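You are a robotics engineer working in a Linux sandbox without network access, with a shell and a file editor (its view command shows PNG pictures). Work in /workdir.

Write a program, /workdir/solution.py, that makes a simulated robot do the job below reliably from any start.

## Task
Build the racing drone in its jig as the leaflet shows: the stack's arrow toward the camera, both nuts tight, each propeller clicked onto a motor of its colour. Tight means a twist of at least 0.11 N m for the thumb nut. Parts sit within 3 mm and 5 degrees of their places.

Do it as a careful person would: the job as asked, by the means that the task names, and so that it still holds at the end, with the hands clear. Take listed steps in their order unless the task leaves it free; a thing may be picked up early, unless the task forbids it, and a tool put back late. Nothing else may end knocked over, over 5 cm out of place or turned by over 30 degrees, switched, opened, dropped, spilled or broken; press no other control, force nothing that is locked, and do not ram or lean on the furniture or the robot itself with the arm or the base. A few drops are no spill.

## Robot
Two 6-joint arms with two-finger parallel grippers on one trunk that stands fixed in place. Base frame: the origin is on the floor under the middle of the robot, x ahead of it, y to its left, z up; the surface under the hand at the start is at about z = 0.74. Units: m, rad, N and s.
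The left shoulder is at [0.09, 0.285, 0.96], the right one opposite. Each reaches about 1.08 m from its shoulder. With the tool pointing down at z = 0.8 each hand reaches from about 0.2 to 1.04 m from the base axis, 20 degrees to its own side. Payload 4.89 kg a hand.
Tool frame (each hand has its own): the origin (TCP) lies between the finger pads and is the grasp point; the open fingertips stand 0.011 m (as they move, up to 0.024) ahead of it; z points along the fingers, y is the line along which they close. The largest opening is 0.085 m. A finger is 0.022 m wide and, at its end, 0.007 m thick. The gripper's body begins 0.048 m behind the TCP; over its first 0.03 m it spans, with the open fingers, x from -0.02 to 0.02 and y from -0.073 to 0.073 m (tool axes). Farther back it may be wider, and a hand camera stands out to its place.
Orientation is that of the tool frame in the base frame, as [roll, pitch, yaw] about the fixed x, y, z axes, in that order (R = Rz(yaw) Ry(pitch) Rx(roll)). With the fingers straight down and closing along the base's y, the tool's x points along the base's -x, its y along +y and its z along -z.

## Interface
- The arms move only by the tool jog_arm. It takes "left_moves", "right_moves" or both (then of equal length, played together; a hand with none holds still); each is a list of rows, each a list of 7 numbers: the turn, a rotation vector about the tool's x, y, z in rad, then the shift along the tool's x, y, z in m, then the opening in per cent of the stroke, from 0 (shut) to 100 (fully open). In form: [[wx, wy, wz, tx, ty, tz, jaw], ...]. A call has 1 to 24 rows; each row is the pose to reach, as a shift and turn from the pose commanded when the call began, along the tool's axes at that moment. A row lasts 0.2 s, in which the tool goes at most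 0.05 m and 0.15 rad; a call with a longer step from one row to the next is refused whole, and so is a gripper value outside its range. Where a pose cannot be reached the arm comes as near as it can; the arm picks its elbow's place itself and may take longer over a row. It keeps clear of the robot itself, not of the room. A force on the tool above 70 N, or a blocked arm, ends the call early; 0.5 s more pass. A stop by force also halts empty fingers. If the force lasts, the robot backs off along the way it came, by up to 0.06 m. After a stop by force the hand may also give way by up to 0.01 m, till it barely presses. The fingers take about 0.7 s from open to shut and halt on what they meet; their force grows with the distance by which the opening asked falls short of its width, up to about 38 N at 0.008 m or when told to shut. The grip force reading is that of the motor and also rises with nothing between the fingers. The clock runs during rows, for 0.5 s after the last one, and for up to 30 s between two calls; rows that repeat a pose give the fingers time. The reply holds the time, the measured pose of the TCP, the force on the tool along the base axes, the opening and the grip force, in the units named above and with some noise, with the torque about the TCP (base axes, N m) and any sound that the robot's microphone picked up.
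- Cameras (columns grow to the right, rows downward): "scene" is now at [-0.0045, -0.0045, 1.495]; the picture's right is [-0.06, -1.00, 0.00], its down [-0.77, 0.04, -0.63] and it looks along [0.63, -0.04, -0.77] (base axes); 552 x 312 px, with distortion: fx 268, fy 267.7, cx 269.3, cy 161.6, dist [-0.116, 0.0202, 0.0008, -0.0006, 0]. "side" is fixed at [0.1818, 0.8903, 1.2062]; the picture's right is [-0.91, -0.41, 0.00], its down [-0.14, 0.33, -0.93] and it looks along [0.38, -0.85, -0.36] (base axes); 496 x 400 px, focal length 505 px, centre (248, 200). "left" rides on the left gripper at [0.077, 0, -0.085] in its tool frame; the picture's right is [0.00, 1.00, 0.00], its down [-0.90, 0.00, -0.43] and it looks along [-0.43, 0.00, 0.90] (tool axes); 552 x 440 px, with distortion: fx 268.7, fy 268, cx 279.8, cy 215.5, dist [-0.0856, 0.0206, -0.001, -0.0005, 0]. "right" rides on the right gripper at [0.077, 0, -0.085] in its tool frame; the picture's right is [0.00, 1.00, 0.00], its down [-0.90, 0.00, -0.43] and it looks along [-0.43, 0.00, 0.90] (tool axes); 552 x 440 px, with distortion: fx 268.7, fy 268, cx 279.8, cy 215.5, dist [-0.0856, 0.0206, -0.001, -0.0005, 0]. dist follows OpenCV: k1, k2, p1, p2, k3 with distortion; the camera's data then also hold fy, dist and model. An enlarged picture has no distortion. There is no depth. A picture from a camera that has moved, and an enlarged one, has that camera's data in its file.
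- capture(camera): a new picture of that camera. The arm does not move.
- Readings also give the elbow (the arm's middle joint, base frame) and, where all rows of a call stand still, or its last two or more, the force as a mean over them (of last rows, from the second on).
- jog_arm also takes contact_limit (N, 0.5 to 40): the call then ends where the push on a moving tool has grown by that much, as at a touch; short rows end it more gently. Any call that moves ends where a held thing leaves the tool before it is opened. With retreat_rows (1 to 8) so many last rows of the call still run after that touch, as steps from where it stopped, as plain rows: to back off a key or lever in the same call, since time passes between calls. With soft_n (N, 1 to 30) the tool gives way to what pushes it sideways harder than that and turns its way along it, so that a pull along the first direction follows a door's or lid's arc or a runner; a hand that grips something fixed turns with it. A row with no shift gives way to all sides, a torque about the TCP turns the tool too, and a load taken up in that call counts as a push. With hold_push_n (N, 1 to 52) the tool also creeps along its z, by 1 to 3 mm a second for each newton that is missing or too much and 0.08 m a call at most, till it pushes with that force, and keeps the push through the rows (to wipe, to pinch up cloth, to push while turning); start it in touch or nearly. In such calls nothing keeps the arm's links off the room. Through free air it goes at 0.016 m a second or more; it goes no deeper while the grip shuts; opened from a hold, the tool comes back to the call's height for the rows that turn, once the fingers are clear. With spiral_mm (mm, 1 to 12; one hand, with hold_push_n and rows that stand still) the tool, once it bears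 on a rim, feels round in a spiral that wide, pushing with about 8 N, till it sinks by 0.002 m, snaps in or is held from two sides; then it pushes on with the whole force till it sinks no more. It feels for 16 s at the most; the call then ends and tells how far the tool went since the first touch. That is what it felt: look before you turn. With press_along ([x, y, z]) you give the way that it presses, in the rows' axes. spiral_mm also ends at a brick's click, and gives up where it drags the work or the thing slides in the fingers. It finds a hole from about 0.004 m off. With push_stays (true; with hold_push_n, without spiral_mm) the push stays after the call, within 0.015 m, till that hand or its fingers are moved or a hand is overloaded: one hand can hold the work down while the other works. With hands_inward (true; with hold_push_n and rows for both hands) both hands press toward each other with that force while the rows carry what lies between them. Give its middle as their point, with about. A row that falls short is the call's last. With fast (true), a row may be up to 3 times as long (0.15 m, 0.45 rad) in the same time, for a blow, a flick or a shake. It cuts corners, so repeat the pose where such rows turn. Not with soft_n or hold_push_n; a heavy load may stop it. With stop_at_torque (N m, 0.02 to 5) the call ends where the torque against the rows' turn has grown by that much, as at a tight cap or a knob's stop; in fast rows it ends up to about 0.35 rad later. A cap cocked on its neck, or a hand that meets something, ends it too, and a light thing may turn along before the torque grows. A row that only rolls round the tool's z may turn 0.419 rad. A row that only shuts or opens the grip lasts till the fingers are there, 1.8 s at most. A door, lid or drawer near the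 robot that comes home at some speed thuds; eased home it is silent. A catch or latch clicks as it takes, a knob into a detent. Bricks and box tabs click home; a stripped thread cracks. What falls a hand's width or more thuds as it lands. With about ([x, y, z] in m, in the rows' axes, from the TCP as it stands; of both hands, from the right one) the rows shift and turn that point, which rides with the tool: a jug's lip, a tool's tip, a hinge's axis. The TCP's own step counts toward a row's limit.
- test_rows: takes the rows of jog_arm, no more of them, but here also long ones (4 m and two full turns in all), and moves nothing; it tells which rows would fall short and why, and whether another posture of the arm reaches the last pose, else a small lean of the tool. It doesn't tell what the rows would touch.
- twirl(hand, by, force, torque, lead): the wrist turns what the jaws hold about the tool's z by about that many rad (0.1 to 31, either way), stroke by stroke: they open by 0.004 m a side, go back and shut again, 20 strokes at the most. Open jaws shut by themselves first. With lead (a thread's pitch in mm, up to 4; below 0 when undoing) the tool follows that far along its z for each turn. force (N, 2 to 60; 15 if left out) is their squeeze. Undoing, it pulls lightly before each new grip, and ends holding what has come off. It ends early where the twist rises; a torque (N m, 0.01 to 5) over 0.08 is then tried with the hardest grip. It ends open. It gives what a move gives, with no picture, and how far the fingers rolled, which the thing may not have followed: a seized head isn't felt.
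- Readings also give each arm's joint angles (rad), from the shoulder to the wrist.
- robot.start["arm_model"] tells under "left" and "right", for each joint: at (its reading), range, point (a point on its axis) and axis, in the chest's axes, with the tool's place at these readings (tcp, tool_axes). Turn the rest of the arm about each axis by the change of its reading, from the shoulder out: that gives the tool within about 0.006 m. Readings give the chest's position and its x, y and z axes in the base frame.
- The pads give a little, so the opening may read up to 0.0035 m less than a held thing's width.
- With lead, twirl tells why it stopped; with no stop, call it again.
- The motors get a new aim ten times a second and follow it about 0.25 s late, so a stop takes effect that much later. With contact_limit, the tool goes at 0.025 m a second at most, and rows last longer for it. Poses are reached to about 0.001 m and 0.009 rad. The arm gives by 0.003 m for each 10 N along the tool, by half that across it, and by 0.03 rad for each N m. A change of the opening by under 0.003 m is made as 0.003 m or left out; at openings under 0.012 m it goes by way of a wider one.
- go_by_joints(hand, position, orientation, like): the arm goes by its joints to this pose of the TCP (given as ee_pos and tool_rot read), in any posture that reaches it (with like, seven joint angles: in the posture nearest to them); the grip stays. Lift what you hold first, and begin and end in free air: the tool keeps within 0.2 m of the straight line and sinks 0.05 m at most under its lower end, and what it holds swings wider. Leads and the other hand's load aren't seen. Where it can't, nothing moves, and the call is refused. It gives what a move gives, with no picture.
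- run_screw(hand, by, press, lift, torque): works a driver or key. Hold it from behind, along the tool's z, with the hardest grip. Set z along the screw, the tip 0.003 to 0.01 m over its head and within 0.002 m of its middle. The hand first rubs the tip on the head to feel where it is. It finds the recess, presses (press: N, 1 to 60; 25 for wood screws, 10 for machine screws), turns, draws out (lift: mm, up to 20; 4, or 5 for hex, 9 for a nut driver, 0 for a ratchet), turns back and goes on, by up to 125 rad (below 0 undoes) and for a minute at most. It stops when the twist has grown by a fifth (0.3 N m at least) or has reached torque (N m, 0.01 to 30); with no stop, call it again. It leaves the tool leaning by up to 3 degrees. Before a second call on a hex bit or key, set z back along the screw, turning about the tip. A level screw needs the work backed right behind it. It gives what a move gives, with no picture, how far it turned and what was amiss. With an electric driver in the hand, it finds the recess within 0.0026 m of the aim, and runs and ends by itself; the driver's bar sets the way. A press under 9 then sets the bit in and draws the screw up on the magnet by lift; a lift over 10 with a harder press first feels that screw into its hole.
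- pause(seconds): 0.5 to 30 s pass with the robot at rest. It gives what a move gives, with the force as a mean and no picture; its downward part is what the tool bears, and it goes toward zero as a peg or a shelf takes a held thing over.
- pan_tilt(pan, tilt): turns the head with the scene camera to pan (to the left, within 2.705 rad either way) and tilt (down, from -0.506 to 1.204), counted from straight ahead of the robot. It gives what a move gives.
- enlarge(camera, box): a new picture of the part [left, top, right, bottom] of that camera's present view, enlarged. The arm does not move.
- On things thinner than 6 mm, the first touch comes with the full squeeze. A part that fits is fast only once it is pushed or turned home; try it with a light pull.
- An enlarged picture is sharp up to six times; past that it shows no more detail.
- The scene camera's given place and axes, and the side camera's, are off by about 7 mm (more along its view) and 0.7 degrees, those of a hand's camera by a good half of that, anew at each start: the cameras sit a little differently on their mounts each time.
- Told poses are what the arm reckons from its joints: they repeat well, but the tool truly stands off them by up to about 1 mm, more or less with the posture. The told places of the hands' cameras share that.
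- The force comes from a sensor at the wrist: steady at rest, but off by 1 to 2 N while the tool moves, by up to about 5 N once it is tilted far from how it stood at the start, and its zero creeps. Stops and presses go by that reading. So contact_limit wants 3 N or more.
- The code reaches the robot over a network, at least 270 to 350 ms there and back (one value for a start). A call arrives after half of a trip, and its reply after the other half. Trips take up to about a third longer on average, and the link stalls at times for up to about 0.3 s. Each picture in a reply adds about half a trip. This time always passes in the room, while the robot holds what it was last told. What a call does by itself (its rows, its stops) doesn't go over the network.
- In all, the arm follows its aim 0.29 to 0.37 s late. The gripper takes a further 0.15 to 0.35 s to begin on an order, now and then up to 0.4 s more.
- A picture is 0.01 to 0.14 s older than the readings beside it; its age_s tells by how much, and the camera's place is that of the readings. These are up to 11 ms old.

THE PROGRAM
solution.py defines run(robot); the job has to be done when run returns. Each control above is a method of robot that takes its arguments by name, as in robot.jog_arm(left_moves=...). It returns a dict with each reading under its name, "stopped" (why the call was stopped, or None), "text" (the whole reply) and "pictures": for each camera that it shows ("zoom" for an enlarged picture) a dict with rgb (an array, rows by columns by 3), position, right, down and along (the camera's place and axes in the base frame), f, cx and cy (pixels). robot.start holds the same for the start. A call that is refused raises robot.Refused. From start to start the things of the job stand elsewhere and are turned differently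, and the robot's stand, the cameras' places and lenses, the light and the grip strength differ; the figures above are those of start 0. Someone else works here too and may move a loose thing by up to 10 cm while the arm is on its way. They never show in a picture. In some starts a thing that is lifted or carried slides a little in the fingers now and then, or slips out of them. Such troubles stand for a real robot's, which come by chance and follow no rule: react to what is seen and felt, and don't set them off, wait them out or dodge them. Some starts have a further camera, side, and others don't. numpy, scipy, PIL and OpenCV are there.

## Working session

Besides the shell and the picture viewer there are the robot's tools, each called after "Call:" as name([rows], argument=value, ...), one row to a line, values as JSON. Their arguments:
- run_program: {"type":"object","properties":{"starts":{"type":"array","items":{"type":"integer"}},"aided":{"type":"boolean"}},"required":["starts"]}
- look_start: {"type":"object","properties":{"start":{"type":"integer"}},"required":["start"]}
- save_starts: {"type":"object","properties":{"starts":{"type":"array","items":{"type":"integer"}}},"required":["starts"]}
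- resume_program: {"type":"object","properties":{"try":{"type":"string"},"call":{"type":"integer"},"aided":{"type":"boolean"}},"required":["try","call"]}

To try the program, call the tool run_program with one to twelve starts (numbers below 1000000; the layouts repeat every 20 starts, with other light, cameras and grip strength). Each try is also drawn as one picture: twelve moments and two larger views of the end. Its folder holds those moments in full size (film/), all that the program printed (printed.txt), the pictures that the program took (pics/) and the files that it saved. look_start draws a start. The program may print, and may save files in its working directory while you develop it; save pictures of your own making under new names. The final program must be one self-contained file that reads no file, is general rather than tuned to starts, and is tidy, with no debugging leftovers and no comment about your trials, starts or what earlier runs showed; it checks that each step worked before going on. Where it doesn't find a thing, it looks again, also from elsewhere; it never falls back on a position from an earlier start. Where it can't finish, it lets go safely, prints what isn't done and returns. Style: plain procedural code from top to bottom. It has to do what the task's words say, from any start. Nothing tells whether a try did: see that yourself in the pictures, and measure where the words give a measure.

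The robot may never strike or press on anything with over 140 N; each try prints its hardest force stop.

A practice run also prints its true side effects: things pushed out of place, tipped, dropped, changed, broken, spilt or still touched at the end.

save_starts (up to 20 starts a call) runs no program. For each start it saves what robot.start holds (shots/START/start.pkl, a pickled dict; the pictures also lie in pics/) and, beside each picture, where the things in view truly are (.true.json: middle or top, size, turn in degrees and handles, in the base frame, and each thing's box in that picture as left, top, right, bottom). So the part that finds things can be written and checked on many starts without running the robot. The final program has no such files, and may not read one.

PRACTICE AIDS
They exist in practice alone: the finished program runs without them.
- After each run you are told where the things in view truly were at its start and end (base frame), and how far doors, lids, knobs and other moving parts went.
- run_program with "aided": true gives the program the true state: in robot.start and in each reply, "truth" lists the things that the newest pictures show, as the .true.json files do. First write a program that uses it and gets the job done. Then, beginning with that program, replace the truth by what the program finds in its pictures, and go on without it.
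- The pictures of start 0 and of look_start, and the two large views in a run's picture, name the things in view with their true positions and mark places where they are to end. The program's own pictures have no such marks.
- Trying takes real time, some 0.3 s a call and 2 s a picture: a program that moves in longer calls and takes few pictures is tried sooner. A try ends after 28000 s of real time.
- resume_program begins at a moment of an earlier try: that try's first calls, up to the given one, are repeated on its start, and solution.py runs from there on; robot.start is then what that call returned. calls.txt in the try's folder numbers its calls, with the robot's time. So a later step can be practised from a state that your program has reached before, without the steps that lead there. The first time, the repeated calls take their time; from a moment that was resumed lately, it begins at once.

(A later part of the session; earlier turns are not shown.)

```bash
cd /workdir/dev; cat geo.py parts.py
```

```text
import cv2
import numpy as np
from scipy.spatial.transform import Rotation

MM = 0.001
UP = (0, 0, 1)


# ---------------------------------------------------------------- poses (4 x 4 matrices)

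def shift(x=0.0, y=0.0, z=0.0):
    T = np.eye(4)
    T[:3, 3] = x, y, z
    return T


def twist(v):
    """Pose from a rotation vector v[:3] and a shift v[3:]."""
    T = shift(*v[3:])
    T[:3, :3] = cv2.Rodrigues(np.array(v[:3], float))[0]
    return T


def untwist(T):
    return np.r_[Rotation.from_matrix(T[:3, :3]).as_rotvec(), T[:3, 3]]


def turn(x=0.0, y=0.0, z=0.0):
    return twist([x, y, z, 0, 0, 0])


def flat(x, y, z, yaw):
    return shift(x, y, z) @ turn(z=yaw)


def turned(T, angles):
    return [T @ turn(z=angle) for angle in angles]


def at_height(T, z):
    return shift(z=z - T[2, 3]) @ T


def inv(T):
    return np.linalg.inv(T)


def apply(T, points):
    return np.asarray(points, float) @ T[:3, :3].T + T[:3, 3]


def wrap(angle):
    return (angle + np.pi) % (2 * np.pi) - np.pi


def yaw_of(T):
    return np.arctan2(T[1, 0] - T[0, 1], T[0, 0] + T[1, 1])


def tilt_of(T):
    return np.arccos(np.clip(T[2, 2], -1, 1))


# ---------------------------------------------------------------- wire models (drawn in mm)

def new_model():
    return {"edges": [], "rods": [], "solids": [], "spots": []}


def ring(x, y, r, n=24):
    a = (np.arange(n) + 0.5) * 2 * np.pi / n
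    return np.c_[x + r * np.cos(a), y + r * np.sin(a)]


def rectangle(x0, x1, y0, y1, r=0.0):
    corners = [(x1 - r, y1 - r), (x0 + r, y1 - r), (x0 + r, y0 + r), (x1 - r, y0 + r)]
    if r == 0:
        return np.array(corners, float)
    return np.array([(x + r * np.cos(a), y + r * np.sin(a)) for k, (x, y) in enumerate(corners)
                     for a in (k + np.linspace(0, 1, 5)) * np.pi / 2])


def add_line(model, a, b, face1, face2, step):
    """Sample points of a straight edge; it shows where one of its two faces does."""
    a, b = np.array(a, float), np.array(b, float)
    length = np.linalg.norm(b - a)
    n = max(1, round(length / step))
    for s in (np.arange(n) + 0.5) / n:
        model["edges"].append(np.r_[(a + s * (b - a)) * MM, (b - a) / length, face1, face2])


def sides_of(outline):
    for a, b in zip(outline, np.roll(outline, -1, axis=0)):
        out = np.array([b[1] - a[1], a[0] - b[0], 0.0])
        yield a, b, out / np.linalg.norm(out)


def add_mark(model, outline, z, step=1.5):
    """An outline on a top face: a print or the rim of a hole."""
    for a, b, _ in sides_of(outline):
        add_line(model, [*a, z], [*b, z], UP, UP, step)


def add_solid(model, outline, z0, z1):
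    """A convex prism that hides what lies behind it."""
    planes = [[*out, out[:2] @ a * MM] for a, _, out in sides_of(outline)]
    model["solids"].append(np.array(planes + [[0, 0, 1, z1 * MM], [0, 0, -1, -z0 * MM]]))


def add_prism(model, outline, z0, z1, step=1.5, foot=True, solid=True):
    for a, b, out in sides_of(outline):
        add_line(model, [*a, z1], [*b, z1], UP, out, step)
        if foot:
            add_line(model, [*a, z0], [*b, z0], (0, 0, -1), out, step)
    if solid:
        add_solid(model, outline, z0, z1)


def add_rod(model, x, y, r, z0, z1, step=1.5):
    """The two flanks of an upright cylinder."""
    n = max(1, round((z1 - z0) / step))
    for s in (np.arange(n) + 0.5) / n:
        model["rods"].append(np.array([x, y, z0 + s * (z1 - z0), r]) * MM)


def add_cylinder(model, x, y, r, z0, z1, n=32, foot=True):
    add_prism(model, ring(x, y, r, n), z0, z1, 9, foot, False)
    add_rod(model, x, y, r, z0, z1)
    add_solid(model, ring(x, y, r, 10), z0, z1)


def add_pin(model, x, y, r, z0, z1, tip, cone):
    add_rod(model, x, y, r, z0, z1 - cone)
    add_mark(model, ring(x, y, tip, 10), z1, 9)
    add_solid(model, ring(x, y, r, 8), z0, z1 - cone)


def add_spots(model, colour, points, z):
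    """A group of points that all show one colour."""
    model["spots"].append((colour, np.array([(x, y, z) for x, y in points]) * MM))


def finish(model):
    return {**model, "edges": np.reshape(model["edges"], (-1, 12)), "rods": np.reshape(model["rods"], (-1, 4))}


# ---------------------------------------------------------------- pictures

def project(view, points):
    c = apply(inv(view["T"]), points)
    x, y = c[..., 0] / np.maximum(c[..., 2], 1e-3), c[..., 1] / np.maximum(c[..., 2], 1e-3)
    k1, k2, p1, p2 = view["dist"][:4]
    r2 = np.minimum(x * x + y * y, 4.0)
    k = 1 + k1 * r2 + k2 * r2 * r2
    u = x * k + 2 * p1 * x * y + p2 * (r2 + 2 * x * x)
    v = y * k + 2 * p2 * x * y + p1 * (r2 + 2 * y * y)
    return np.stack([view["K"][0, 0] * u + view["K"][0, 2], view["K"][1, 1] * v + view["K"][1, 2]], -1)


def on_plane(view, pixels, z):
    """Where the rays through these pixels meet the level z."""
    xy = cv2.undistortPoints(np.array(pixels, float).reshape(-1, 1, 2), view["K"], view["dist"]).reshape(-1, 2)
    rays = np.c_[xy, np.ones(len(xy))] @ view["T"][:3, :3].T
    eye = view["T"][:3, 3]
    return eye + rays * ((z - eye[2]) / np.minimum(rays[:, 2], -1e-3))[:, None]


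def hidden(eye, points, solids, margin):
    """Which points lie behind one of the convex solids, each grown by margin."""
    gone = np.zeros(len(points), bool)
    for planes in solids:
        room = planes[:, 3] + margin - planes[:, :3] @ eye
        rate = (points - eye) @ planes[:, :3].T
        t = room / np.where(np.abs(rate) < 1e-12, 1e-12, rate)
        enter = np.where(rate < -1e-12, t, 0).max(1)
        leave = np.where(rate < -1e-12, 1, t).min(1)
        gone |= np.maximum(enter, 0) < np.minimum(leave, 1)
    return gone


def visible_edges(model, T, view, blockers=(), most=5000):
    """Points and directions, in the model's frame, of its edges that this view can see."""
    eye = apply(inv(T), view["T"][:3, 3])
    edges, rods = model["edges"], model["rods"]
    sight = eye - edges[:, :3]
    sight /= np.linalg.norm(sight, axis=1, keepdims=True)
    edges = edges[np.maximum((sight * edges[:, 6:9]).sum(1), (sight * edges[:, 9:]).sum(1)) > 0.12]
    points, along = [edges[:, :3]], [edges[:, 3:6]]
    sight = eye - rods[:, :3]
    reach = np.linalg.norm(sight[:, :2], axis=1)
    aslant = reach > np.maximum(0.15 * np.abs(sight[:, 2]), 1.5 * rods[:, 3])
    for side in (-1, 1):
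        a = np.arctan2(sight[aslant, 1], sight[aslant, 0]) + side * np.arccos(rods[aslant, 3] / reach[aslant])
        points.append(rods[aslant, :3] + rods[aslant, 3:] * np.c_[np.cos(a), np.sin(a), 0 * a])
        along.append(np.tile([0.0, 0.0, 1.0], (len(a), 1)))
    stride = max(1, sum(map(len, points)) // most)
    points, along = np.vstack(points)[::stride], np.vstack(along)[::stride]
    world = apply(T, points)
    pixels = project(view, world)
    keep = ((pixels > 4) & (pixels < np.array(view["rgb"].shape[1::-1]) - 5)).all(1)
    keep &= ~hidden(eye, points, model["solids"], -0.2 * MM)
    for solids, place in list(blockers) + view["blockers"]:
        back = inv(place)
        keep &= ~hidden(apply(back, view["T"][:3, 3]), apply(back, world), solids, 0.3 * MM)
    return points[keep], along[keep]


def edge_pixels(view, T, points, along):
    """The edges in the picture: their pixels and unit normals."""
    pixels = project(view, apply(T, points))
    d = project(view, apply(T, points + along * 0.1 * MM)) - pixels
    return pixels, np.c_[-d[:, 1], d[:, 0]] / (np.linalg.norm(d, axis=1, keepdims=True) + 1e-9)


def edge_steps(view, pixels, normals, reach):
    """Colour steps across each edge within reach pixels: their offsets and strengths (0 where none)."""
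    s = np.arange(-reach - 1.5, reach + 1.6, 0.5)
    profile = 0
    for aside in (-1.0, 0.0, 1.0):
        at = pixels[:, None] + normals[:, None] * s[None, :, None] + aside * normals[:, None, ::-1] * (1, -1)
        profile = profile + cv2.remap(view["image"], at.astype(np.float32), None, cv2.INTER_LINEAR,
                                      borderMode=cv2.BORDER_REPLICATE) / 3
    step = np.sqrt(((profile[:, 4:] - profile[:, :-4]) ** 2).mean(2))
    before, here, after = step[:, :-2], step[:, 1:-1], step[:, 2:]
    peak = (here >= before) & (here > after)
    offset = s[3:-3] + 0.25 * (before - after) / np.minimum(before - 2 * here + after, -1e-6) * peak
    return offset, np.where(peak, here, 0)


def match_edges(view, pixels, normals, spread):
    """For each edge point the likeliest colour step: its offset and a weight from 0 to 1."""
    offset, strength = edge_steps(view, pixels, normals, np.ceil(2.5 * spread))
    clear = strength ** 2 / (strength ** 2 + view["grain"] ** 2) * (strength > 0.5 * view["grain"])
    liking = clear * (strength / (strength.max(1, keepdims=True) + 1e-6)) ** 0.7 * np.exp(-0.5 * (offset / spread) ** 2)
    best = np.arange(len(pixels)), liking.argmax(1)
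    return offset[best], clear[best]


def make_view(picture, fix=np.eye(4), blockers=()):
    told = shift(*picture["position"])
    told[:3, :3] = Rotation.from_matrix(np.c_[picture["right"], picture["down"], picture["along"]]).as_matrix()
    K = np.array([[picture["f"], 0, picture["cx"] - 0.5], [0, picture.get("fy", picture["f"]), picture["cy"] - 0.5], [0, 0, 1]])
    image = cv2.GaussianBlur(255 * (picture["rgb"].astype(np.float32) / 255) ** 0.65, (0, 0), 0.6)
    grain = 4 + 3 * np.median(np.abs(image[:, 2:] - image[:, :-2]))
    return {"rgb": picture["rgb"], "image": image, "grain": grain, "told": told, "T": told @ fix, "K": K,
            "dist": np.array(picture.get("dist", np.zeros(5)), float), "blockers": list(blockers)}


def slope_maps(view, blur):
    """Gradient direction (as a doubled angle) and saturating strength of the picture at this blur."""
    image = cv2.GaussianBlur(view["image"], (0, 0), blur)
    gx, gy = cv2.Sobel(image, -1, 1, 0) / 4, cv2.Sobel(image, -1, 0, 1) / 4
    c, s, power = (gx * gx - gy * gy).mean(2), (2 * gx * gy).mean(2), (gx * gx + gy * gy).mean(2)
    size = np.sqrt(power) + 1e-6
    gain = size / (size + 2.5 * view["grain"] / (1 + blur)) / (power + 1e-6)
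    return c * gain, s * gain


def search(model, starts, views, reach, step, blockers=(), keep=1):
    """Slide each start pose over a level grid; returns the poses whose edges agree best with the views."""
    scales = [view["K"][0, 0] / np.linalg.norm(starts[0][:3, 3] - view["T"][:3, 3]) for view in views]
    maps = [slope_maps(view, max(0.5, 0.45 * step * scale)) for view, scale in zip(views, scales)]
    axis = np.arange(-round(reach / step), round(reach / step) + 1) * step
    grid = np.array([(x, y, 0) for x in axis for y in axis])
    found = []
    for T in starts:
        total, count = np.zeros(len(grid)), 10
        for view, (cos2, sin2) in zip(views, maps):
            points, along = visible_edges(model, T, view, blockers, 250)
            if len(points):
                _, n = edge_pixels(view, T, points, along)
                at = project(view, apply(T, points)[None] + grid[:, None]).astype(np.float32)
                agree = (cv2.remap(cos2, at, None, cv2.INTER_LINEAR) * (n[:, 0] ** 2 - n[:, 1] ** 2)
                         + cv2.remap(sin2, at, None, cv2.INTER_LINEAR) * 2 * n[:, 0] * n[:, 1])
                total, count = total + np.maximum(agree, -0.1).sum(1), count + len(points)
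        found.append((total.max() / count, shift(*grid[total.argmax()]) @ T))
    return [T for _, T in sorted(found, key=lambda item: -item[0])[:keep]]


def refine(model, T, views, slack, spreads=(3, 2, 1.4, 1, 1), blockers=()):
    """Fit the model's pose to the edges in the views.

    slack is how far the pose may plausibly differ from T (rad and m, in the model's axes).
    Returns the pose and the share of its visible edges that were found.
    """
    prior = T
    stiff = np.diag(1 / np.array(slack, float) ** 2)
    nudges = [twist(v) for v in np.eye(6) * 1e-5]
    share = 0.0
    for spread in spreads:
        seen = [(view, *visible_edges(model, T, view, blockers)) for view in views]
        seen = [item for item in seen if len(item[1])]
        count = sum(len(item[1]) for item in seen)
        if count < 12:
            return T, 0.0
        for _ in range(3):
            H, g, hits = stiff.copy(), -stiff @ untwist(inv(prior) @ T), 0.0
            for view, points, along in seen:
                pixels, normals = edge_pixels(view, T, points, along)
                unit = max(1, 0.25 * MM * view["K"][0, 0] / np.linalg.norm(apply(T, points[0]) - view["T"][:3, 3]))
                offset, clear = match_edges(view, pixels, normals, spread * unit)
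                J = np.stack([((project(view, apply(T @ d, points)) - pixels) * normals).sum(1) for d in nudges], 1) / 1e-5
                weight = clear / (1 + (offset / (0.7 * spread * unit)) ** 2) ** 2 / (spread * unit) ** 2
                H += J.T @ (J * weight[:, None])
                g += J.T @ (weight * offset)
                hits += ((np.abs(offset) < unit) & (clear > 0.4)).sum()
            T = T @ twist(np.linalg.solve(H, g))
            share = hits / count
    return T, share
from geo import *
# ---------------------------------------------------------------- the things (z = 0 is the underside)

CORNERS = [(1, 1), (-1, 1), (-1, -1), (1, -1)]
DIAGONAL = np.sqrt(0.5)


def jig_model():
    """Here z = 0 is the board's top, and the drone's nose points along -x."""
    m = new_model()
    add_prism(m, rectangle(-119.1, 119.1, -119.1, 119.1), -12, 0, 6, foot=False)
    add_mark(m, rectangle(-111.6, -100.4, -28, 28), 0.1, 3)
    for sx, sy in CORNERS:
        add_cylinder(m, sx * 90.5, sy * 90.5, 14, 0, 3)
        add_mark(m, ring(sx * 40, sy * 108, 4.1, 12), 0.2, 9)
        bracket = np.array([(52, 36.9), (52, 29.45), (69.4, 29.45), (69.4, 17.15), (76.9, 17.15), (76.9, 36.9)])
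        add_prism(m, (bracket * (sx, sy) - (3, 0))[::sx * sy], 0, 5.8, 2, solid=False)
        for xs, ys in (((52, 76.9), (29.45, 36.9)), ((69.4, 76.9), (17.15, 36.9))):
            add_solid(m, rectangle(*sorted(np.multiply(xs, sx) - 3), *sorted(np.multiply(ys, sy))), 0, 5.8)
    add_spots(m, "wood", [(x, y) for x in (-100, -50, 0, 50, 100) for y in (-105, -55, 55, 105) if abs(x * y) < 9000], 0)
    add_spots(m, "not wood", [(x, y) for x in (-50, -25, 0, 25, 45) for y in (-15, 15)], 3)
    add_spots(m, "not wood", [p for s in (-135, 135) for t in (-90, -30, 30, 90) for p in ((s, t), (t, s))], 0)
    return finish(m)


def bottom_model():
    m = new_model()
    add_prism(m, rectangle(-72, 66, -29, 29, 5), 0, 2.9, 2)
    add_solid(m, rectangle(-77, -72, -13, 13), 0, 6)
    for x in (-40, 40):
        add_pin(m, x, 0, 2.4, 5, 49, 1.6, 1.5)
    for sx, sy in CORNERS:
        for radius, height in ((16, 8.7), (35, 15)):
            add_pin(m, sx * DIAGONAL * radius, sy * DIAGONAL * radius, 2, 2.9, height, 0.86, 2)
    return finish(m)


def arm_model(colour):
    """x runs from the drone's middle out to the motor."""
    m = new_model()
    half = [(10.5, 6.5), (11.5, 7.5), (44, 7.5), (56, 6), (106, 6), (119, 14), (134, 14), (144, 5)]
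    add_prism(m, np.array([(x, -y) for x, y in half] + half[::-1]), 0, 6, solid=False)
    add_solid(m, rectangle(10.5, 120, -6, 6), 0, 6)
    add_solid(m, rectangle(10.5, 48, -7.5, 7.5), 0, 6)
    add_solid(m, ring(128, 0, 14, 8), 0, 9)
    add_prism(m, rectangle(72.2, 86.2, -6.1, 6.1), 0, 7, foot=False)
    for x in (16, 35):
        add_mark(m, ring(x, 0, 2.4, 16), 6, 9)
    add_cylinder(m, 128, 0, 14, 8.9, 22.45, 40)
    add_mark(m, ring(128, 0, 12.5, 40), 23.9, 9)
    for k in range(6):
        add_mark(m, rectangle(6.85, 11.3, -2.15, 2.15) @ turn(z=k * np.pi / 3)[:2, :2] + (128, 0), 24, 2.2)
    add_cylinder(m, 128, 0, 5.6, 23.9, 25, 20, foot=False)
    add_pin(m, 128, 0, 2.5, 25, 33, 1.35, 2)
    add_spots(m, colour, ring(128, 0, 11, 8), 21)
    add_spots(m, "dark", [(x, 0) for x in range(16, 100, 11)], 6)
    add_spots(m, "not dark", [(x, y) for x in (20, 45, 70) for y in (-16, 16)] + [(0, 0)], 6)
    return finish(m)


def mid_model():
    m = new_model()
    add_prism(m, rectangle(-72, 65.95, -28.95, 28.95, 4.8), 0, 2.8, 2)
    for x in (-40, 40):
        add_cylinder(m, x, 0, 5.5, 2.8, 28.9, 24)
        add_mark(m, ring(x, 0, 2.9, 16), 28.9, 9)
    for sx, sy in CORNERS:
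        add_mark(m, ring(sx * DIAGONAL * 35, sy * DIAGONAL * 35, 3, 12), 2.8, 9)
        add_pin(m, sx * 15.25, sy * 15.25, 1.5, 2.8, 18.9, 0.64, 2)
    add_mark(m, rectangle(-69.15, -50.1, -11.45, 11.45), 2.8)
    for a, b, z in (((-68.5, -14.05), (-50, -14.05), 13.8), ((-68.5, 14.05), (-50, 14.05), 13.8),
                    ((-47.4, -14), (-47.4, 14), 13.8), ((-71.5, -14), (-71.5, 14), 7.5)):
        add_line(m, (*a, z), (*b, z), UP, UP, 1.5)
    for *wall, z in ((-69, -50, -14, -11.8, 12), (-69, -50, 11.8, 14, 12), (-49.7, -47.5, -14, 14, 12),
                     (-71.5, -69.5, -14, 14, 7)):
        add_solid(m, rectangle(*wall), 2.8, z)
    add_spots(m, "purple", [*ring(-40, 0, 4, 4), *ring(40, 0, 4, 4)], 27)
    add_spots(m, "orange", [(x, y) for x in (-67, -59, -51) for y in (-13, 13)] + [(-49, 0)], 11)
    add_spots(m, "dark", [(x, y) for x in (-35, 0, 30, 58) for y in (-22, 22)], 3)
    return finish(m)


def stack_model():
    """The arrow points along -x."""
    m = new_model()
    board = rectangle(-19.5, 19.5, -19.5, 19.5, 2.9)
    add_prism(m, board, 8.5, 10.1)
    add_prism(m, board, 0.2, 1.6, foot=False)
    add_solid(m, rectangle(-16, 16, -16, 16), 0, 9)
    for sx, sy in CORNERS:
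        add_cylinder(m, sx * 15.25, sy * 15.25, 3.45, 10.1, 11.6, 16, foot=False)
        add_mark(m, ring(sx * 15.25, sy * 15.25, 1.9, 12), 11.6, 9)
    half = [(-6.95, 8.12), (-6.95, 3.04), (4.05, 3.04)]
    add_mark(m, np.array([(-17.12, 0)] + [(x, -y) for x, y in half] + half[::-1]), 10.1)
    add_prism(m, rectangle(7.2, 17, -5, 5), 10.1, 11.25, foot=False)
    add_spots(m, "green", [(x, y) for x in (-15, 0, 7, 15) for y in (-9, 9)], 10)
    add_spots(m, "white", [(-12, 0), (-9, -2), (-9, 2), (-4, 0), (1, 0)], 10)
    return finish(m)


def camera_model():
    """The lens points along -x."""
    m = new_model()
    add_prism(m, rectangle(-9, 9, -11, 11), 0, 22, foot=False)
    add_solid(m, rectangle(-18, -9, -5, 5), 9, 19)
    for sx, sy in CORNERS:
        add_line(m, [sx * 9, sy * 11, 0], [sx * 9, sy * 11, 22], (sx, 0, 0), (0, sy, 0), 1.5)
    for x, facing in ((-12.1, 1), (-18, -1)):
        for a, b, out in sides_of(ring(0, 14, 7, 24)):
            add_line(m, [x, *a], [x, *b], (facing, 0, 0), (0, out[0], out[1]), 9)
    add_spots(m, "white", [(x, y) for x in (-6, 0, 6) for y in (-8, 0, 8)], 22)
    add_spots(m, "dark", [(-15.5, y) for y in (-4, 0, 4)], 18)
    add_spots(m, "not white", [(x, y) for x in (-13, 14) for y in (-8, 8)] + [(0, -16), (0, 16)], 22)
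    return finish(m)


def top_model():
    m = new_model()
    add_prism(m, rectangle(-66, 66, -21.9, 21.9, 6.6), 0, 2.4, 2)
    add_prism(m, rectangle(-18.9, 18.9, -15.9, 15.9), 2.4, 4.4, 2, foot=False)
    for x in (-40, 40):
        add_mark(m, ring(x, 0, 3, 16), 2.4, 9)
    add_spots(m, "dark", [(x, y) for x in (-60, -45, -28, 28, 45, 60) for y in (-16, 16)], 2)
    add_spots(m, "not dark", [(x, y) for x in (-58, -20, 20, 58) for y in (-29, 29)] + [(-74, 0), (74, 0)], 2)
    return finish(m)


def nut_model():
    m = new_model()
    add_cylinder(m, 0, 0, 8.85, 0, 11.4, 32)
    add_mark(m, ring(0, 0, 8.45, 32), 12, 9)
    add_mark(m, ring(0, 0, 2.85, 32), 12, 9)
    add_solid(m, ring(0, 0, 8.35, 10), 11, 12)
    add_spots(m, "gold", ring(0, 0, 6, 8), 10)
    add_spots(m, "not gold", ring(0, 0, 17, 8), 6)
    return finish(m)


def propeller_model(colour):
    """The blades lie along x; red and blue ones are twisted opposite ways."""
    m = new_model()
    add_cylinder(m, 0, 0, 7.3, 0, 10, 40, foot=False)
    add_mark(m, ring(0, 0, 2.8, 20), 10, 9)
    stations = [(9, 2.9, 0.7), (14, 3.9, 1.6), (20, 5.1, 1.9), (28, 6.7, 2.2), (36, 7.1, 2.4), (44, 6.6, 1.9),
                (52, 5.3, 1.4), (58, 4, 1), (62, 2, 0.5)]
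    pitch = 1 if colour == "red" else -1
    for side, rim in CORNERS:
        points = [(side * r, side * rim * pitch * chord, 5.3 + rim * rise) for r, chord, rise in stations]
            add_line(m, a, b, UP, UP, 4)
    add_solid(m, np.array([(-63, 0), (-40, -4), (40, -4), (63, 0), (40, 4), (-40, 4)]), 4.5, 6)
    add_spots(m, colour, [(side * r, 0) for side in (-1, 1) for r in (6, 18, 30, 42, 54)], 5)
    add_spots(m, "not " + colour, [(x, y) for x in (-35, 0, 35) for y in (-15, 15)] + [(-71, 0), (71, 0)], 5)
    return finish(m)


def leaflet_model():
    """A board that leans back along x from the middle of its foot."""
    m = new_model()
    up, face = np.array([0.454, 0, 0.891]), np.array([-0.891, 0, 0.454])
    for height in (0, 95, 182, 297):
        add_line(m, height * up - (0, 210, 0), height * up + (0, 210, 0), face, face, 8 if height in (0, 297) else 30)
    for y in (-210, 210):
        add_line(m, (0, y, 0), 297 * up + (0, y, 0), face, face, 6)
    add_solid(m, rectangle(0, 193, -210, 210), 0, 266)
    m["solids"][0] = np.vstack([m["solids"][0], [*face, 0]])
    return finish(m)


JIG, BOTTOM, LEAFLET = jig_model(), bottom_model(), leaflet_model()
MODELS = {"red arm": arm_model("red"), "blue arm": arm_model("blue"), "mid plate": mid_model(), "stack": stack_model(),
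          "camera": camera_model(), "top plate": top_model(), "nut": nut_model(),
          "red propeller": propeller_model("red"), "blue propeller": propeller_model("blue")}


def grips(spots, yaws, tip, width, cost=0.0, leans=(0,)):
    """Grips from above: at these places along x and yaws and leans of the hand, with the fingertips at this height."""
    return [(x, yaw, lean, tip, width, cost + 0.3 * k + abs(lean) / 12)
            for k, x in enumerate(spots) for yaw in yaws for lean in leans]


def pinches(place, yaws, width, depth):
    """Level closing lines through this place, round which the hand may lean; the fingertips pass it by depth."""
    return [(place, (0, 0, yaw), width, depth) for yaw in yaws]


# How each sort of part is handled, in mm and degrees of its own frame.
#   core: the middle of its most telling piece       lies: the turns about x and y at which it can lie fallen over
#   grips: for setting it on its seat                pinches: for standing it up or moving it within reach
#   copies: how many yaws of it fit its seat         holes: what has to line up
#   entry: how far over its seat it meets its pins   rest: how far over its seat it stops until it is fastened
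#   sight: where in the tool's frame its seat shows past it          crown: where a fingertip can press it
HANDLING = {
    "arm": dict(core=(128, 0, 16), lies=((90, 0), (-90, 0), (140, 0), (-140, 0)),
                grips=grips((85, 91, 96), (0,), 1, 12) + grips((85, 91, 96), (180,), 1, 12, 1.5),
                pinches=pinches((128, 0, 19), (0, 45, 90, 135), 28, 5) + pinches((95, 0, 3), (0,), 12, 2)
                + [((95, 0, 3), (90, 0, 0), 6, 2)],
                copies=1, holes=((16, 0), (35, 0)), entry=12.1, rest=0, sight=(55, 28), crown=(60, 0, 6)),
    "mid plate": dict(core=(0, 0, 2), lies=(),
                      grips=grips((0, -5, 5), (0, 180), -3.5, 58) + grips((40,), (0,), 9, 11, 1.5)
                      + grips((40,), (90, 270), 9, 11, 2) + grips((40,), (180,), 9, 11, 3),
                      pinches=pinches((40, 0, 21), (0, 45, 90, 135), 11, 6),
                      copies=1, holes=((-40, 0), (40, 0)), entry=40.1, rest=0, sight=(60, 58), crown=(0, 0, 2.8)),
    "stack": dict(core=(0, 0, 8), lies=(), grips=grips((0, -4, 4), (0, 180), 1.5, 39), pinches=pinches((0, 0, 6), (0, 90), 39, 4),
                  copies=1, holes=((-15, -15), (15, 15)), entry=16.1, rest=0, sight=(55, 10), crown=(0, 0, 11)),
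    "camera": dict(core=(0, 0, 11), lies=((90, 0), (-90, 0), (0, 90), (0, -90), (180, 0)), grips=grips((-3,), (0, 180), 13, 22),
                   pinches=pinches((0, 0, 11), (0,), 22, 2) + pinches((-4.5, 0, 12), (90,), 27, 2),
                   copies=1, holes=((-9, -11), (9, 11)), entry=11, rest=0, sight=(50, 10), crown=(-4, 0, 22)),
    "top plate": dict(core=(0, 0, 2), lies=(), grips=grips((0, -10, 10), (0, 180), -3, 44) + grips((0,), (0, 180), -1, 32, 2),
                      pinches=[], copies=2, holes=((-40, 0), (40, 0)), entry=11.2, rest=0, sight=(60, 50), crown=(0, 0, 4.4)),
    "nut": dict(core=(0, 0, 6), lies=((90, 0),), grips=grips((0,), range(0, 360, 30), 5, 17.6),
                pinches=pinches((0, 0, 6), (0, 45, 90, 135), 17.6, 1),
                copies=12, holes=((0, 0),), entry=8.8, rest=6.5, sight=(35, 10), crown=(0, 0, 12)),
    "propeller": dict(core=(0, 0, 5), lies=(), grips=grips((0,), (0, 180), 1.5, 15, leans=(0, 15, -15, 28, -28)), pinches=[],
                      copies=2, holes=((0, 0),), entry=8, rest=2.5, sight=(35, 28), crown=(0, 0, 10)),
}


def new_part(kind, T):
    """T is None while the part's place is not known at all, and sure is False while it is only a guess."""
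    sort = kind.removeprefix("red ").removeprefix("blue ")
    return {"kind": kind, "sort": sort, "model": MODELS[kind], **HANDLING[sort], "T": T, "sure": T is not None,
            "fastened": False, "placed": False}


def core_of(part, T):
    return apply(T, np.multiply(part["core"], MM))


def holes_of(part, T):
    return apply(T, [(x * MM, y * MM, 0) for x, y in part["holes"]])


def outline(part, T):
    return apply(T, part["model"]["edges"][::3, :3])


def lowest_of(part, T):
    return np.vstack([outline(part, T), holes_of(part, T)])[:, 2].min()


def alike(part, T):
    """The poses in which the part looks and fits the same as at T."""
    return turned(T, np.arange(part["copies"]) * 2 * np.pi / part["copies"])


def lies_of(part):
    return [turn(*np.radians(lie)) for lie in ((0, 0), *part["lies"])]
```

```bash
cd /workdir/dev; cat vision.py
```

```text
from parts import *
# ---------------------------------------------------------------- finding things

HUES = {"red": (2, 16, 0.35), "blue": (213, 25, 0.35), "green": (130, 50, 0.2), "purple": (280, 35, 0.25),
        "orange": (24, 10, 0.55), "gold": (42, 12, 0.55), "wood": (38, 16, 0.2)}
YAWS = np.radians(np.arange(0, 360, 6))


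def ramp(x, low, high):
    return np.clip((x - low) / (high - low), 0, 1)


def colour_map(view, colour):
    """How well each pixel shows this colour, from 0 to 1."""
    if colour.startswith("not "):
        return 1 - colour_map(view, colour[4:])
    if "hsv" not in view:
        image = cv2.GaussianBlur(view["rgb"].astype(np.float32), (0, 0), 0.6) + 1
        high, low = image.max(2), image.min(2)
        greyness = (high - low) / high + (high < 0.8 * np.median(high))
        white = np.median(image[greyness <= np.percentile(greyness, 30)], axis=0)
        gain = white.mean() / white
        view["hsv"] = cv2.split(cv2.cvtColor(image * np.where(image > 250, gain.max(), gain), cv2.COLOR_RGB2HSV))
        small = cv2.resize(np.minimum(view["hsv"][2], 255).astype(np.uint8), None, fx=0.25, fy=0.25)
        view["ground"] = cv2.resize(cv2.medianBlur(small, 31), high.shape[::-1]) + np.float32(1)
    hue, saturation, value = view["hsv"]
    if colour == "dark":
        return ramp(value / np.maximum(view["ground"], 0.7 * np.median(view["ground"])), 0.8, 0.5) * ramp(saturation, 0.6, 0.4)
    if colour == "white":
        return ramp(value / view["ground"], 1.0, 1.15) * ramp(saturation, 0.3, 0.15)
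    centre, width, least = HUES[colour]
    return (ramp(np.abs((hue - centre + 180) % 360 - 180), 1.3 * width, 0.7 * width)
            * ramp(saturation, least - 0.1, least + 0.1) * ramp(value * saturation, 8, 20))


def colour_score(model, T, view):
    """How well the model's spots show their colours at this pose."""
    means = [cv2.remap(colour_map(view, colour), project(view, apply(T, points))[None].astype(np.float32), None,
                       cv2.INTER_LINEAR).mean() for colour, points in model["spots"]]
    return np.prod(np.add(means, 0.05) / 1.05) ** (1 / len(means))


def candidates(model, view, level, area, yaws=YAWS, cell=2 * MM, least=0.45):
    """Level poses within area (x0, x1, y0, y1) at which the model's spots show their colours, best first."""
    rim = int(max(np.linalg.norm(points[:, :2], axis=1).max() for _, points in model["spots"]) / cell) + 2
    xs, ys = [np.arange(low - rim * cell, high + rim * cell, cell) for low, high in (area[:2], area[2:])]
    grid = np.stack(np.meshgrid(xs, ys, 0.0, indexing="ij"), -1)[:, :, 0]
    nx, ny = len(xs) - 2 * rim, len(ys) - 2 * rim
    blur = max(0.3, 0.4 * cell * view["K"][0, 0] / (view["T"][2, 3] - level))
    plans = [cv2.remap(cv2.GaussianBlur(colour_map(view, colour), (0, 0), blur),
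                       project(view, grid + (0, 0, level + points[0, 2])).astype(np.float32), None, cv2.INTER_LINEAR)
             for colour, points in model["spots"]]
    best, best_yaw = np.zeros((nx, ny), np.float32), np.zeros((nx, ny))
    for yaw in yaws:
        score = 1
        for plan, (_, points) in zip(plans, model["spots"]):
            steps = np.round(apply(turn(z=yaw), points)[:, :2] / cell).astype(int) + rim
            score = score * (sum(plan[i:i + nx, j:j + ny] for i, j in steps) / len(steps) + 0.05) / 1.05
        best_yaw[score > best] = yaw
        best = np.maximum(best, score)
    best **= 1 / len(plans)
    found = []
    while len(found) < 6 and best.max() > least:
        i, j = np.unravel_index(best.argmax(), best.shape)
        found.append(flat(xs[i + rim], ys[j + rim], level, best_yaw[i, j]))
        cv2.circle(best, (int(j), int(i)), 10, 0, -1)
    return found


def find(model, view, level, area, yaws=YAWS, cell=2 * MM):
    """The model's likely level poses in one view, as (score, pose) pairs; scores run from 0 to 1."""
    found = []
    for T in candidates(model, view, level, area, yaws, cell):
        if len(visible_edges(model, T, view)[0]) >= 0.6 * len(visible_edges(model, T, {**view, "blockers": []})[0]):
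            T = search(model, turned(T, (-0.1, -0.05, 0, 0.05, 0.1)), [view], 3 * cell, cell / 2)[0]
            T, share = refine(model, T, [view], (1e-3, 1e-3, 0.1, 0.01, 0.01, 0.002), (1.5, 1))
            found.append((np.sqrt(share * colour_score(model, T, view)), T))
    return sorted(found, key=lambda item: -item[0])


def measure(model, starts, views, reach, slack, blockers=()):
    """The best fit to be had near any of these poses: the pose and the share of its edges that were found."""
    near = search(model, starts, views, reach, max(reach / 6, 0.5 * MM), blockers, keep=4)
    return max((refine(model, T, views, slack, blockers=blockers) for T in [starts[0]] + near), key=lambda fit: fit[1])
```

```bash
cd /workdir/dev; cat motion.py setup.py
```

```text
from vision import *
from scipy.spatial.distance import cdist
# ---------------------------------------------------------------- the hands

DOWN = turn(y=np.pi)
STROKE = 85.2 * MM
WRIST_OFFSET = 0.134
WRIST_RANGE = 2.98
CAMERA_BOX = (40, 108, -27, 27, -135, -68)
JIG_THICKNESS = 12 * MM
LOOSE_HEIGHT = 38 * MM
GIVE = 0.43 * MM


def tool_pose(x, y, z, yaw):
    return flat(x, y, z, yaw) @ DOWN


def fingertip(opening):
    """How far the fingertips stand ahead of the TCP."""
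    return (np.sqrt(57.5 ** 2 - (opening / MM / 2 - 5.6) ** 2) - 33.2) * MM


def hand_boxes(opening):
    """Boxes round the fingers, their links and the gripper's body, in mm of the tool frame."""
    half, tip = opening / MM / 2, fingertip(opening) / MM
    boxes = [(-40, 40, -62, 62, -230, -48)]
    for low, high, thick, wide in ((tip - 12, tip, 8, 11), (tip - 38, tip - 12, 14, 11), (-48, tip - 38, 32, 19)):
        boxes += [(-wide, wide, half, half + thick, low, high), (-wide, wide, -half - thick, -half, low, high)]
    return boxes


def hand_solids(opening):
    model = new_model()
    for box in hand_boxes(opening)[1:]:
        add_solid(model, rectangle(*box[:4]), *box[4:])
    return model["solids"]


def hand_points(opening):
    """Points that fill the hand and its camera, closer together toward the fingertips."""
    points = []
    for box in hand_boxes(opening) + [CAMERA_BOX]:
        step = 3.5 if box[5] > 0 else 9 if box[4] > -50 else 30
        axes = [np.linspace(a, b, int((b - a) / step) + 2) for a, b in zip(box[::2], box[1::2])]
        points.append(np.stack(np.meshgrid(*axes), -1).reshape(-1, 3))
    return np.vstack(points) * MM


def clearance(points, obstacles):
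    """At least how far the points are from the obstacles, which are (solids, pose) pairs."""
    least = 1.0
    for solids, place in obstacles:
        local = apply(inv(place), points)
        for planes in solids:
            least = min(least, (local @ planes[:, :3].T - planes[:, 3]).max(1).min())
    return least


def new_hand(robot, name):
    hand = {"robot": robot, "name": name, "side": 1 if name == "left" else -1, "jaw": 100.0, "fix": np.eye(4),
            "base": np.add(robot.start["arm_model"][name]["point"][0], robot.start["chest position"]),
            "pose": None, "held": None, "clicked": False}
    take_readings(hand, robot.start)
    lens = make_view(robot.start["pictures"][name])
    hand.update(aim=hand["pose"], mount=inv(hand["pose"]) @ lens["told"], K=lens["K"], dist=lens["dist"],
                size=np.array(lens["rgb"].shape[1::-1]))
    return hand


def give_up_hold(hand, pose):
    """The hand no longer holds its part, which is near where it was at this pose of the tool."""
    hand["held"].update(T=pose @ hand["in hand"], sure=False)
    hand["held"] = None


def take_readings(hand, reply):
    name, before = hand["name"], hand["pose"]
    hand["pose"] = shift(*reply[name + "_ee_pos"])
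    hand["pose"][:3, :3] = Rotation.from_euler("xyz", reply[name + "_tool_rot"]).as_matrix()
    hand["opening"], hand["force"] = reply[name + "_opening"], np.array(reply[name + "_ft_force"])
    hand["clicked"] |= any(word in str(reply.get("heard")) for word in ("snap", "click"))
    if hand["held"] and f"({name} hand): the held thing left" in (reply["stopped"] or ""):
        print("SLIPPED", hand["held"]["kind"], hand["pose"][:3, 3], hand["opening"])  # dev
        give_up_hold(hand, hand["pose"])
    elif hand["held"] and hand["opening"] < 2 * MM:
        print("GONE", hand["held"]["kind"], hand["pose"][:3, 3], hand["opening"])  # dev
        give_up_hold(hand, before)


def crowding(hand, T):
    """How deep the wrist would stand in the space in front of the shoulder, where the arm folds onto itself."""
    return max(0.0, 0.24 - np.linalg.norm(apply(T, (0, 0, -0.27))[:2] - hand["base"][:2] - (0.06, 0)))


def wrist_middle(hand, T):
    """The tool's yaw at which the wrist would be in the middle of its range."""
    x, y = T[:2, 3] - hand["base"][:2]
    return np.arctan2(y, x) + hand["side"] * np.arcsin(min(1, WRIST_OFFSET / np.hypot(x, y)))


def wrist_angle(hand, T):
    return wrap(yaw_of(T @ DOWN) - wrist_middle(hand, T))


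def between(hand, A, B, step=0.045):
    """Poses on the way from A to B, a row apart, turning the way the wrist can."""
    ends = []
    for T in (A, B):
        yaw = wrist_middle(hand, T) + wrist_angle(hand, T)
        ends.append(np.r_[T[:3, 3], yaw, untwist(T @ DOWN @ turn(z=-yaw))[:3]])
    change = ends[1] - ends[0]
    n = int(max(np.linalg.norm(change[:3]) / step, np.linalg.norm(change[3:]) / 0.135)) + 1
    return [shift(*v[:3]) @ turn(*v[4:]) @ tool_pose(0, 0, 0, v[3]) for v in np.linspace(*ends, n + 1)[1:]]


def through(hand, goals, step=0.045):
    return [T for A, B in zip([hand["aim"]] + goals, goals) for T in between(hand, A, B, step)]


def rows_for(hand, poses):
    return {hand["name"] + "_moves": [[*map(float, untwist(inv(hand["aim"]) @ T)), hand["jaw"]] for T in poses]}


def reaches(hand, T):
    """Whether the arm can come down along the fingers to this pose."""
    poses = through(hand, [T @ shift(z=-0.05)])[::-3][::-1] + [T]
    short = hand["robot"].test_rows(**rows_for(hand, poses)).get(hand["name"] + " hand would fall short", "")
    print("reaches" if not short else "SHORT", hand["name"], T[:3, 3], len(poses), short[:120]) if short else 0  # dev
    return str(len(poses)) not in short.split("(")[0].replace(",", " ").split()


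def jog(hand, poses, **options):
    """Play the poses as rows. Returns why the hand did not get to the end, or None."""
    for first in range(0, len(poses), 24):
        batch = poses[first:first + 24]
        reply = hand["robot"].jog_arm(**rows_for(hand, batch), **options)
        take_readings(hand, reply)
        if "spiral_mm" in options or "left the tool" in (reply["stopped"] or ""):
            hand["aim"] = hand["pose"]
            return reply["stopped"]
        if "hold_push_n" in options:
            batch = [at_height(T, hand["pose"][2, 3] - GIVE * max(0, hand["force"][2])) for T in batch]
        if reply["stopped"]:
            line = [T for A, B in zip([hand["aim"]] + batch, batch) for T in between(hand, A, B, 0.3 * MM)]
            hand["aim"] = min(line, key=lambda T: np.linalg.norm(untwist(inv(T) @ hand["pose"]) * (.1, .1, .1, 1, 1, 1)))
            return reply["stopped"]
        hand["aim"] = batch[-1]
        miss = untwist(inv(hand["aim"]) @ hand["pose"])
        turned_by, off_by = np.linalg.norm(miss[:3]), np.linalg.norm(miss[3:]) - 1.2 * GIVE * np.linalg.norm(hand["force"])
        if turned_by > 0.03 or off_by > 2 * MM:
            print("RESYNC", (miss * 1000).round(1), hand["force"])  # dev
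            hand["aim"] = hand["pose"]
            if turned_by > 0.05 or off_by > 6 * MM:
                return "out of reach"
    return None


def go(hand, *goals, step=0.045, **options):
    return jog(hand, through(hand, list(goals), step), **options)


def set_opening(hand, opening):
    """The opening for the rows to come."""
    hand["jaw"] = float(np.clip(100 * (opening + 0.4 * MM) / STROKE, 0, 100)) if opening > 0 else 0.0


def grip(hand, opening):
    set_opening(hand, opening)
    return jog(hand, [hand["aim"]])


def table_level(world):
    return world["jig"][2, 3] - JIG_THICKNESS


def lying_parts(world):
    held = [hand["held"] for hand in world["hands"].values()]
    return [part for part in world["parts"] if part["T"] is not None and not any(part is other for other in held)]


def obstacles(world, but=None):
    """Everything on the bench as (solids, pose) pairs, the jig and the leaflet first."""
    return [(JIG["solids"], world["jig"]), (LEAFLET["solids"], world["leaflet"])] + [
        (part["model"]["solids"], part["T"]) for part in lying_parts(world) if part is not but]


def leaflet_room(world, points):
    return clearance(points, [(LEAFLET["solids"], world["leaflet"])])


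def moving_points(hand):
    """Points of the hand and of what it holds, in the tool's frame."""
    points = hand_points(max(hand["opening"], hand["jaw"] / 100 * STROKE))[::5]
    return np.vstack([points, outline(hand["held"], hand["in hand"])]) if hand["held"] else points


def cruising_height(world, hand):
    """The TCP's height at which the fingers and what they hold pass over everything on the bench."""
    return world["jig"][2, 3] + 0.06 + max(fingertip(0), moving_points(hand)[:, 2].max())


def passing_heights(world, hand, poses):
    """The heights at which the hand can pass these poses: with a load, no higher than the things near it demand."""
    if not hand["held"]:
        return np.full(len(poses), cruising_height(world, hand))
    tops = np.vstack([outline(part, part["T"]) for part in lying_parts(world)])
    heights = []
    for T in poses:
        body = apply(at_height(T, 0), moving_points(hand))
        needed = np.where(cdist(body[:, :2], tops[:, :2]) < 0.028, tops[:, 2] + 0.012, 0).max(1)
        heights.append((np.maximum(needed, table_level(world) + LOOSE_HEIGHT) - body[:, 2]).max())
    return np.array(heights)


def route(world, hand, goal, back):
    """Poses up to a safe height, across (by way of a line this much nearer to the robot) and down to the goal."""
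    step = 0.025 if hand["held"] else 0.04
    ends = [at_height(T, 0) for T in (hand["aim"], goal)]
    line = max(T[0, 3] for T in ends) - back
    stops = [ends[0], *(shift(x=min(0, line - T[0, 3])) @ T for T in ends), ends[1]]
    level = stops[:1] + [T for A, B in zip(stops, stops[1:]) if not np.allclose(A, B) for T in between(hand, A, B, step)]
    heights = passing_heights(world, hand, level)
    heights[0] = max(heights[0], hand["aim"][2, 3])
    heights[-1] = max(heights[-1], goal[2, 3])
    rows = np.arange(len(level))
    across = [at_height(T, (heights - 0.025 * np.abs(rows - k)).max()) for k, T in enumerate(level)]
    up = between(hand, hand["aim"], across[0], step) if across[0][2, 3] > hand["aim"][2, 3] + 0.1 * MM else []
    down = between(hand, across[-1], goal, step) if across[-1][2, 3] > goal[2, 3] + 0.1 * MM else []
    return up + across[1:] + down or [goal]


def travel(world, hand, goal):
    """Go to the goal over the things on the bench, drawing back from the leaflet where need be."""
    routes = []
    for back in (0, 0.05, 0.1, 0.16, 0.24):
        poses = route(world, hand, goal, back)
        room = leaflet_room(world, np.vstack([apply(T, moving_points(hand)) for T in poses]))
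        routes.append((min(room, 0.015) - 0.01 * back, poses))
        if room > 0.015:
            break
    return jog(hand, max(routes, key=lambda item: item[0])[1])


def rise(world, hand):
    """Draw the empty hand back along its fingers, then lift it to where it can travel."""
    clear = hand["aim"] @ shift(z=-0.015)
    top = at_height(clear, max(clear[2, 3], cruising_height(world, hand)))
    return jog(hand, between(hand, hand["aim"], clear, 0.008) + between(hand, clear, top, 0.025))


def park(world, hand):
    goal = tool_pose(0.45, hand["side"] * 0.6, world["jig"][2, 3] + 0.25, 0)
    if np.linalg.norm(hand["aim"][:3, 3] - goal[:3, 3]) > 0.02:
        travel(world, hand, goal)


def use(world, name):
    """This hand, with the other one out of its way."""
    for other, hand in world["hands"].items():
        if other != name:
            park(world, hand)
    return world["hands"][name]


def look(world, hand, points=None, margin=8 * MM):
    """A view from the hand's camera: all of it, or enlarged round these points."""
    if points is None:
        picture = hand["robot"].capture(camera=hand["name"])["pictures"][hand["name"]]
    else:
        lens = {"T": hand["pose"] @ hand["mount"] @ hand["fix"], "K": hand["K"], "dist": hand["dist"]}
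        pixels = np.clip(project(lens, np.vstack([points + d for d in np.vstack([np.eye(3), -np.eye(3)]) * margin])), 0, hand["size"])
        size = hand["size"] * np.clip((np.ptp(pixels, axis=0) / hand["size"]).max(), 1 / 5, 1)
        corner = np.clip((pixels.min(0) + pixels.max(0) - size) / 2, 0, hand["size"] - size)
        picture = hand["robot"].enlarge(camera=hand["name"], box=[*map(float, corner), *map(float, corner + size)])["pictures"]["zoom"]
    view = make_view(picture, hand["fix"])
    view["tool"] = view["told"] @ inv(hand["mount"])
    view["blockers"] = [(hand_solids(hand["opening"]), view["tool"]), (LEAFLET["solids"], world["leaflet"])]
    return view
from motion import *
from scipy.optimize import least_squares
# ---------------------------------------------------------------- getting to know the bench

TABLE_HEIGHT = 0.74
JIG_YAWS = np.radians(np.arange(-42, 43, 6))


class Unfinished(Exception):
    """The job can't go on."""


def around(point, reach):
    return point[0] - reach, point[0] + reach, point[1] - reach, point[1] + reach


def find_bench(world, robot):
    """The rough places of the jig and the leaflet, from the head's camera."""
    picture = robot.start["pictures"]["scene"]
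    for pan in (0, 0.35, -0.35, None):
        view = make_view(picture)
        jigs = find(JIG, view, TABLE_HEIGHT + JIG_THICKNESS, (0.25, 0.9, -0.45, 0.45), JIG_YAWS, 6 * MM)
        if jigs and jigs[0][0] > 0.7:
            world["jig"] = at_height(jigs[0][1], TABLE_HEIGHT + JIG_THICKNESS)
            starts = turned(jigs[0][1] @ shift(0.2, 0, -JIG_THICKNESS), np.radians(np.arange(-9, 10, 3)))
            T = search(LEAFLET, starts, [view], 0.15, 5 * MM)[0]
            T, share = refine(LEAFLET, T, [view], (1e-3, 1e-3, 0.1, 0.01, 0.01, 0.002))
            if share > 0.5:
                world["leaflet"] = at_height(T, TABLE_HEIGHT)
                return
        if pan is not None:
            robot.pan_tilt(pan=pan, tilt=0.85)
            picture = robot.capture(camera="scene")["pictures"]["scene"]
    raise Unfinished("the jig and its leaflet were not found")


def calibrate(world, hand):
    """Look at the jig from several sides to learn how the hand's camera really sits. Returns the views."""
    rough, views, poses = world["jig"], [], []
    set_opening(hand, 0)
    for yaw, lean in ((1.3, 0), (-2.5, 0), (-0.5, 0.4), (0.4, 0), (-1.5, 0)):
        goal = (shift(*world["jig"][:3, 3]) @ turn(x=-hand["side"] * lean)
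                @ tool_pose(0, 0, 0.125, hand["side"] * yaw) @ shift(x=-0.015))
        travel(world, hand, goal)
        view = look(world, hand)
        for score, T in find(JIG, view, rough[2, 3], around(rough[:3, 3], 0.06), JIG_YAWS, 4 * MM)[:1]:
            T, share = refine(JIG, T, [view], (0.03, 0.03, 0.03, 0.01, 0.01, 0.01), (5, 3, 2, 1.4, 1, 0.8))
            print("jig", hand["name"], round(score, 2), round(share, 2), untwist(T).round(4))  # dev
            if share > 0.55:
                views.append(view)
                poses.append(T)
                world["jig"] = flat(*T[:2, 3], rough[2, 3], yaw_of(T))
        if len(views) == 3:
            break
    else:
        raise Unfinished("the jig could not be measured")
    corners = np.array([(0.1 * sx, 0.1 * sy, 0) for sx, sy in CORNERS])

    def misfit(v):
        pixels = [project({**view, "T": view["told"] @ twist(v[:6])}, apply(flat(*v[6:8], rough[2, 3], v[8]), corners))
                  - project(view, apply(T, corners)) for view, T in zip(views, poses)]
        return np.r_[np.ravel(pixels) / 0.3, v[:3] / 0.01, v[3:6] / 0.004]

    fit = least_squares(misfit, np.r_[np.zeros(6), world["jig"][:2, 3], yaw_of(world["jig"])], x_scale=MM)
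    hand["fix"], world["jig"] = twist(fit.x[:6]), flat(*fit.x[6:8], rough[2, 3], fit.x[8])
    print("fix", (fit.x * 1000).round(2), "rms", fit.fun[:-6].std().round(2))  # dev
    for view in views:
        view["T"] = view["told"] @ hand["fix"]
    return views


def sweep(world, hand, places):
    """Wide views from above these places, given in the jig's frame for the left hand and mirrored for the right."""
    views = []
    set_opening(hand, 0)
    for x, y in places:
        goal = tool_pose(*apply(world["jig"], (x, hand["side"] * y, 0.23)), 0)
        while crowding(hand, goal) > 0.02:
            goal = shift(x=0.01) @ goal
        travel(world, hand, goal)
        views.append(look(world, hand))
    return views


COUNTS = {"red arm": 2, "blue arm": 2, "mid plate": 1, "stack": 1, "camera": 1, "top plate": 1, "nut": 2,
          "red propeller": 2, "blue propeller": 2}
SWEEP = [(0.13, 0.27), (-0.1, 0.27), (-0.1, 0.05), (0.1, 0.05), (0.15, 0.42), (-0.05, 0.42)]
STAND_HEIGHTS = {"mid plate": 9 * MM, "top plate": 12 * MM, "red propeller": 16 * MM, "blue propeller": 16 * MM}


def seen_area(world, view, level):
    """The part of the bench that a wide view shows at this level."""
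    width, height = view["rgb"].shape[1::-1]
    seen = on_plane(view, [(0, 0), (width, 0), (0, 0.7 * height), (width, 0.7 * height)], level)
    low, high = np.clip([seen.min(0), seen.max(0)], world["jig"][:3, 3] - 0.65, world["jig"][:3, 3] + 0.65)
    return low[0], high[0], low[1], high[1]


def distinct(part, poses, apart):
    """The poses without those that have their core near that of an earlier one."""
    kept = []
    for T in poses:
        if all(np.linalg.norm(core_of(part, T) - core_of(part, other)) > apart for other in kept):
            kept.append(T)
    return kept


def survey(world):
    """Measure both hands' cameras, then list all the loose parts."""
    views = []
    for name in ("right", "left"):
        hand = use(world, name)
        views += calibrate(world, hand) + sweep(world, hand, SWEEP[:2])
    world["leaflet"], _ = refine(LEAFLET, world["leaflet"], views, (1e-3, 1e-3, 0.03, 0.015, 0.015, 1e-3), (10, 6, 3, 2))
    world["parts"].append({"kind": "bottom plate", "sort": "base", "model": BOTTOM, "T": world["jig"], "placed": True})
    for kind, count in COUNTS.items():
        level = table_level(world) + STAND_HEIGHTS.get(kind, 0)
        found = [item for view in views for item in find(MODELS[kind], view, level, seen_area(world, view, level))]
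        poses = [at_height(T, level) for score, T in sorted(found, key=lambda item: -item[0]) if score > 0.55]
        poses = distinct(new_part(kind, None), poses, 0.016)[:count]
        print("seen", kind, [T[:2, 3].round(3).tolist() for T in poses], sorted(round(float(s), 2) for s, _ in found)[-5:])  # dev
        world["parts"] += [new_part(kind, T) for T in poses + [None] * (count - len(poses))]
        if kind in STAND_HEIGHTS:
            world["stands"] += [apply(T, MODELS[kind]["edges"][::3, :3]) for T in poses]
        if kind == "top plate":
            world["stands"] += [apply(T @ shift(y=-np.sign(T[0, 1]) * y), MODELS[kind]["edges"][::3, :3])
                                for T in poses for y in (0.045, 0.085)]
```

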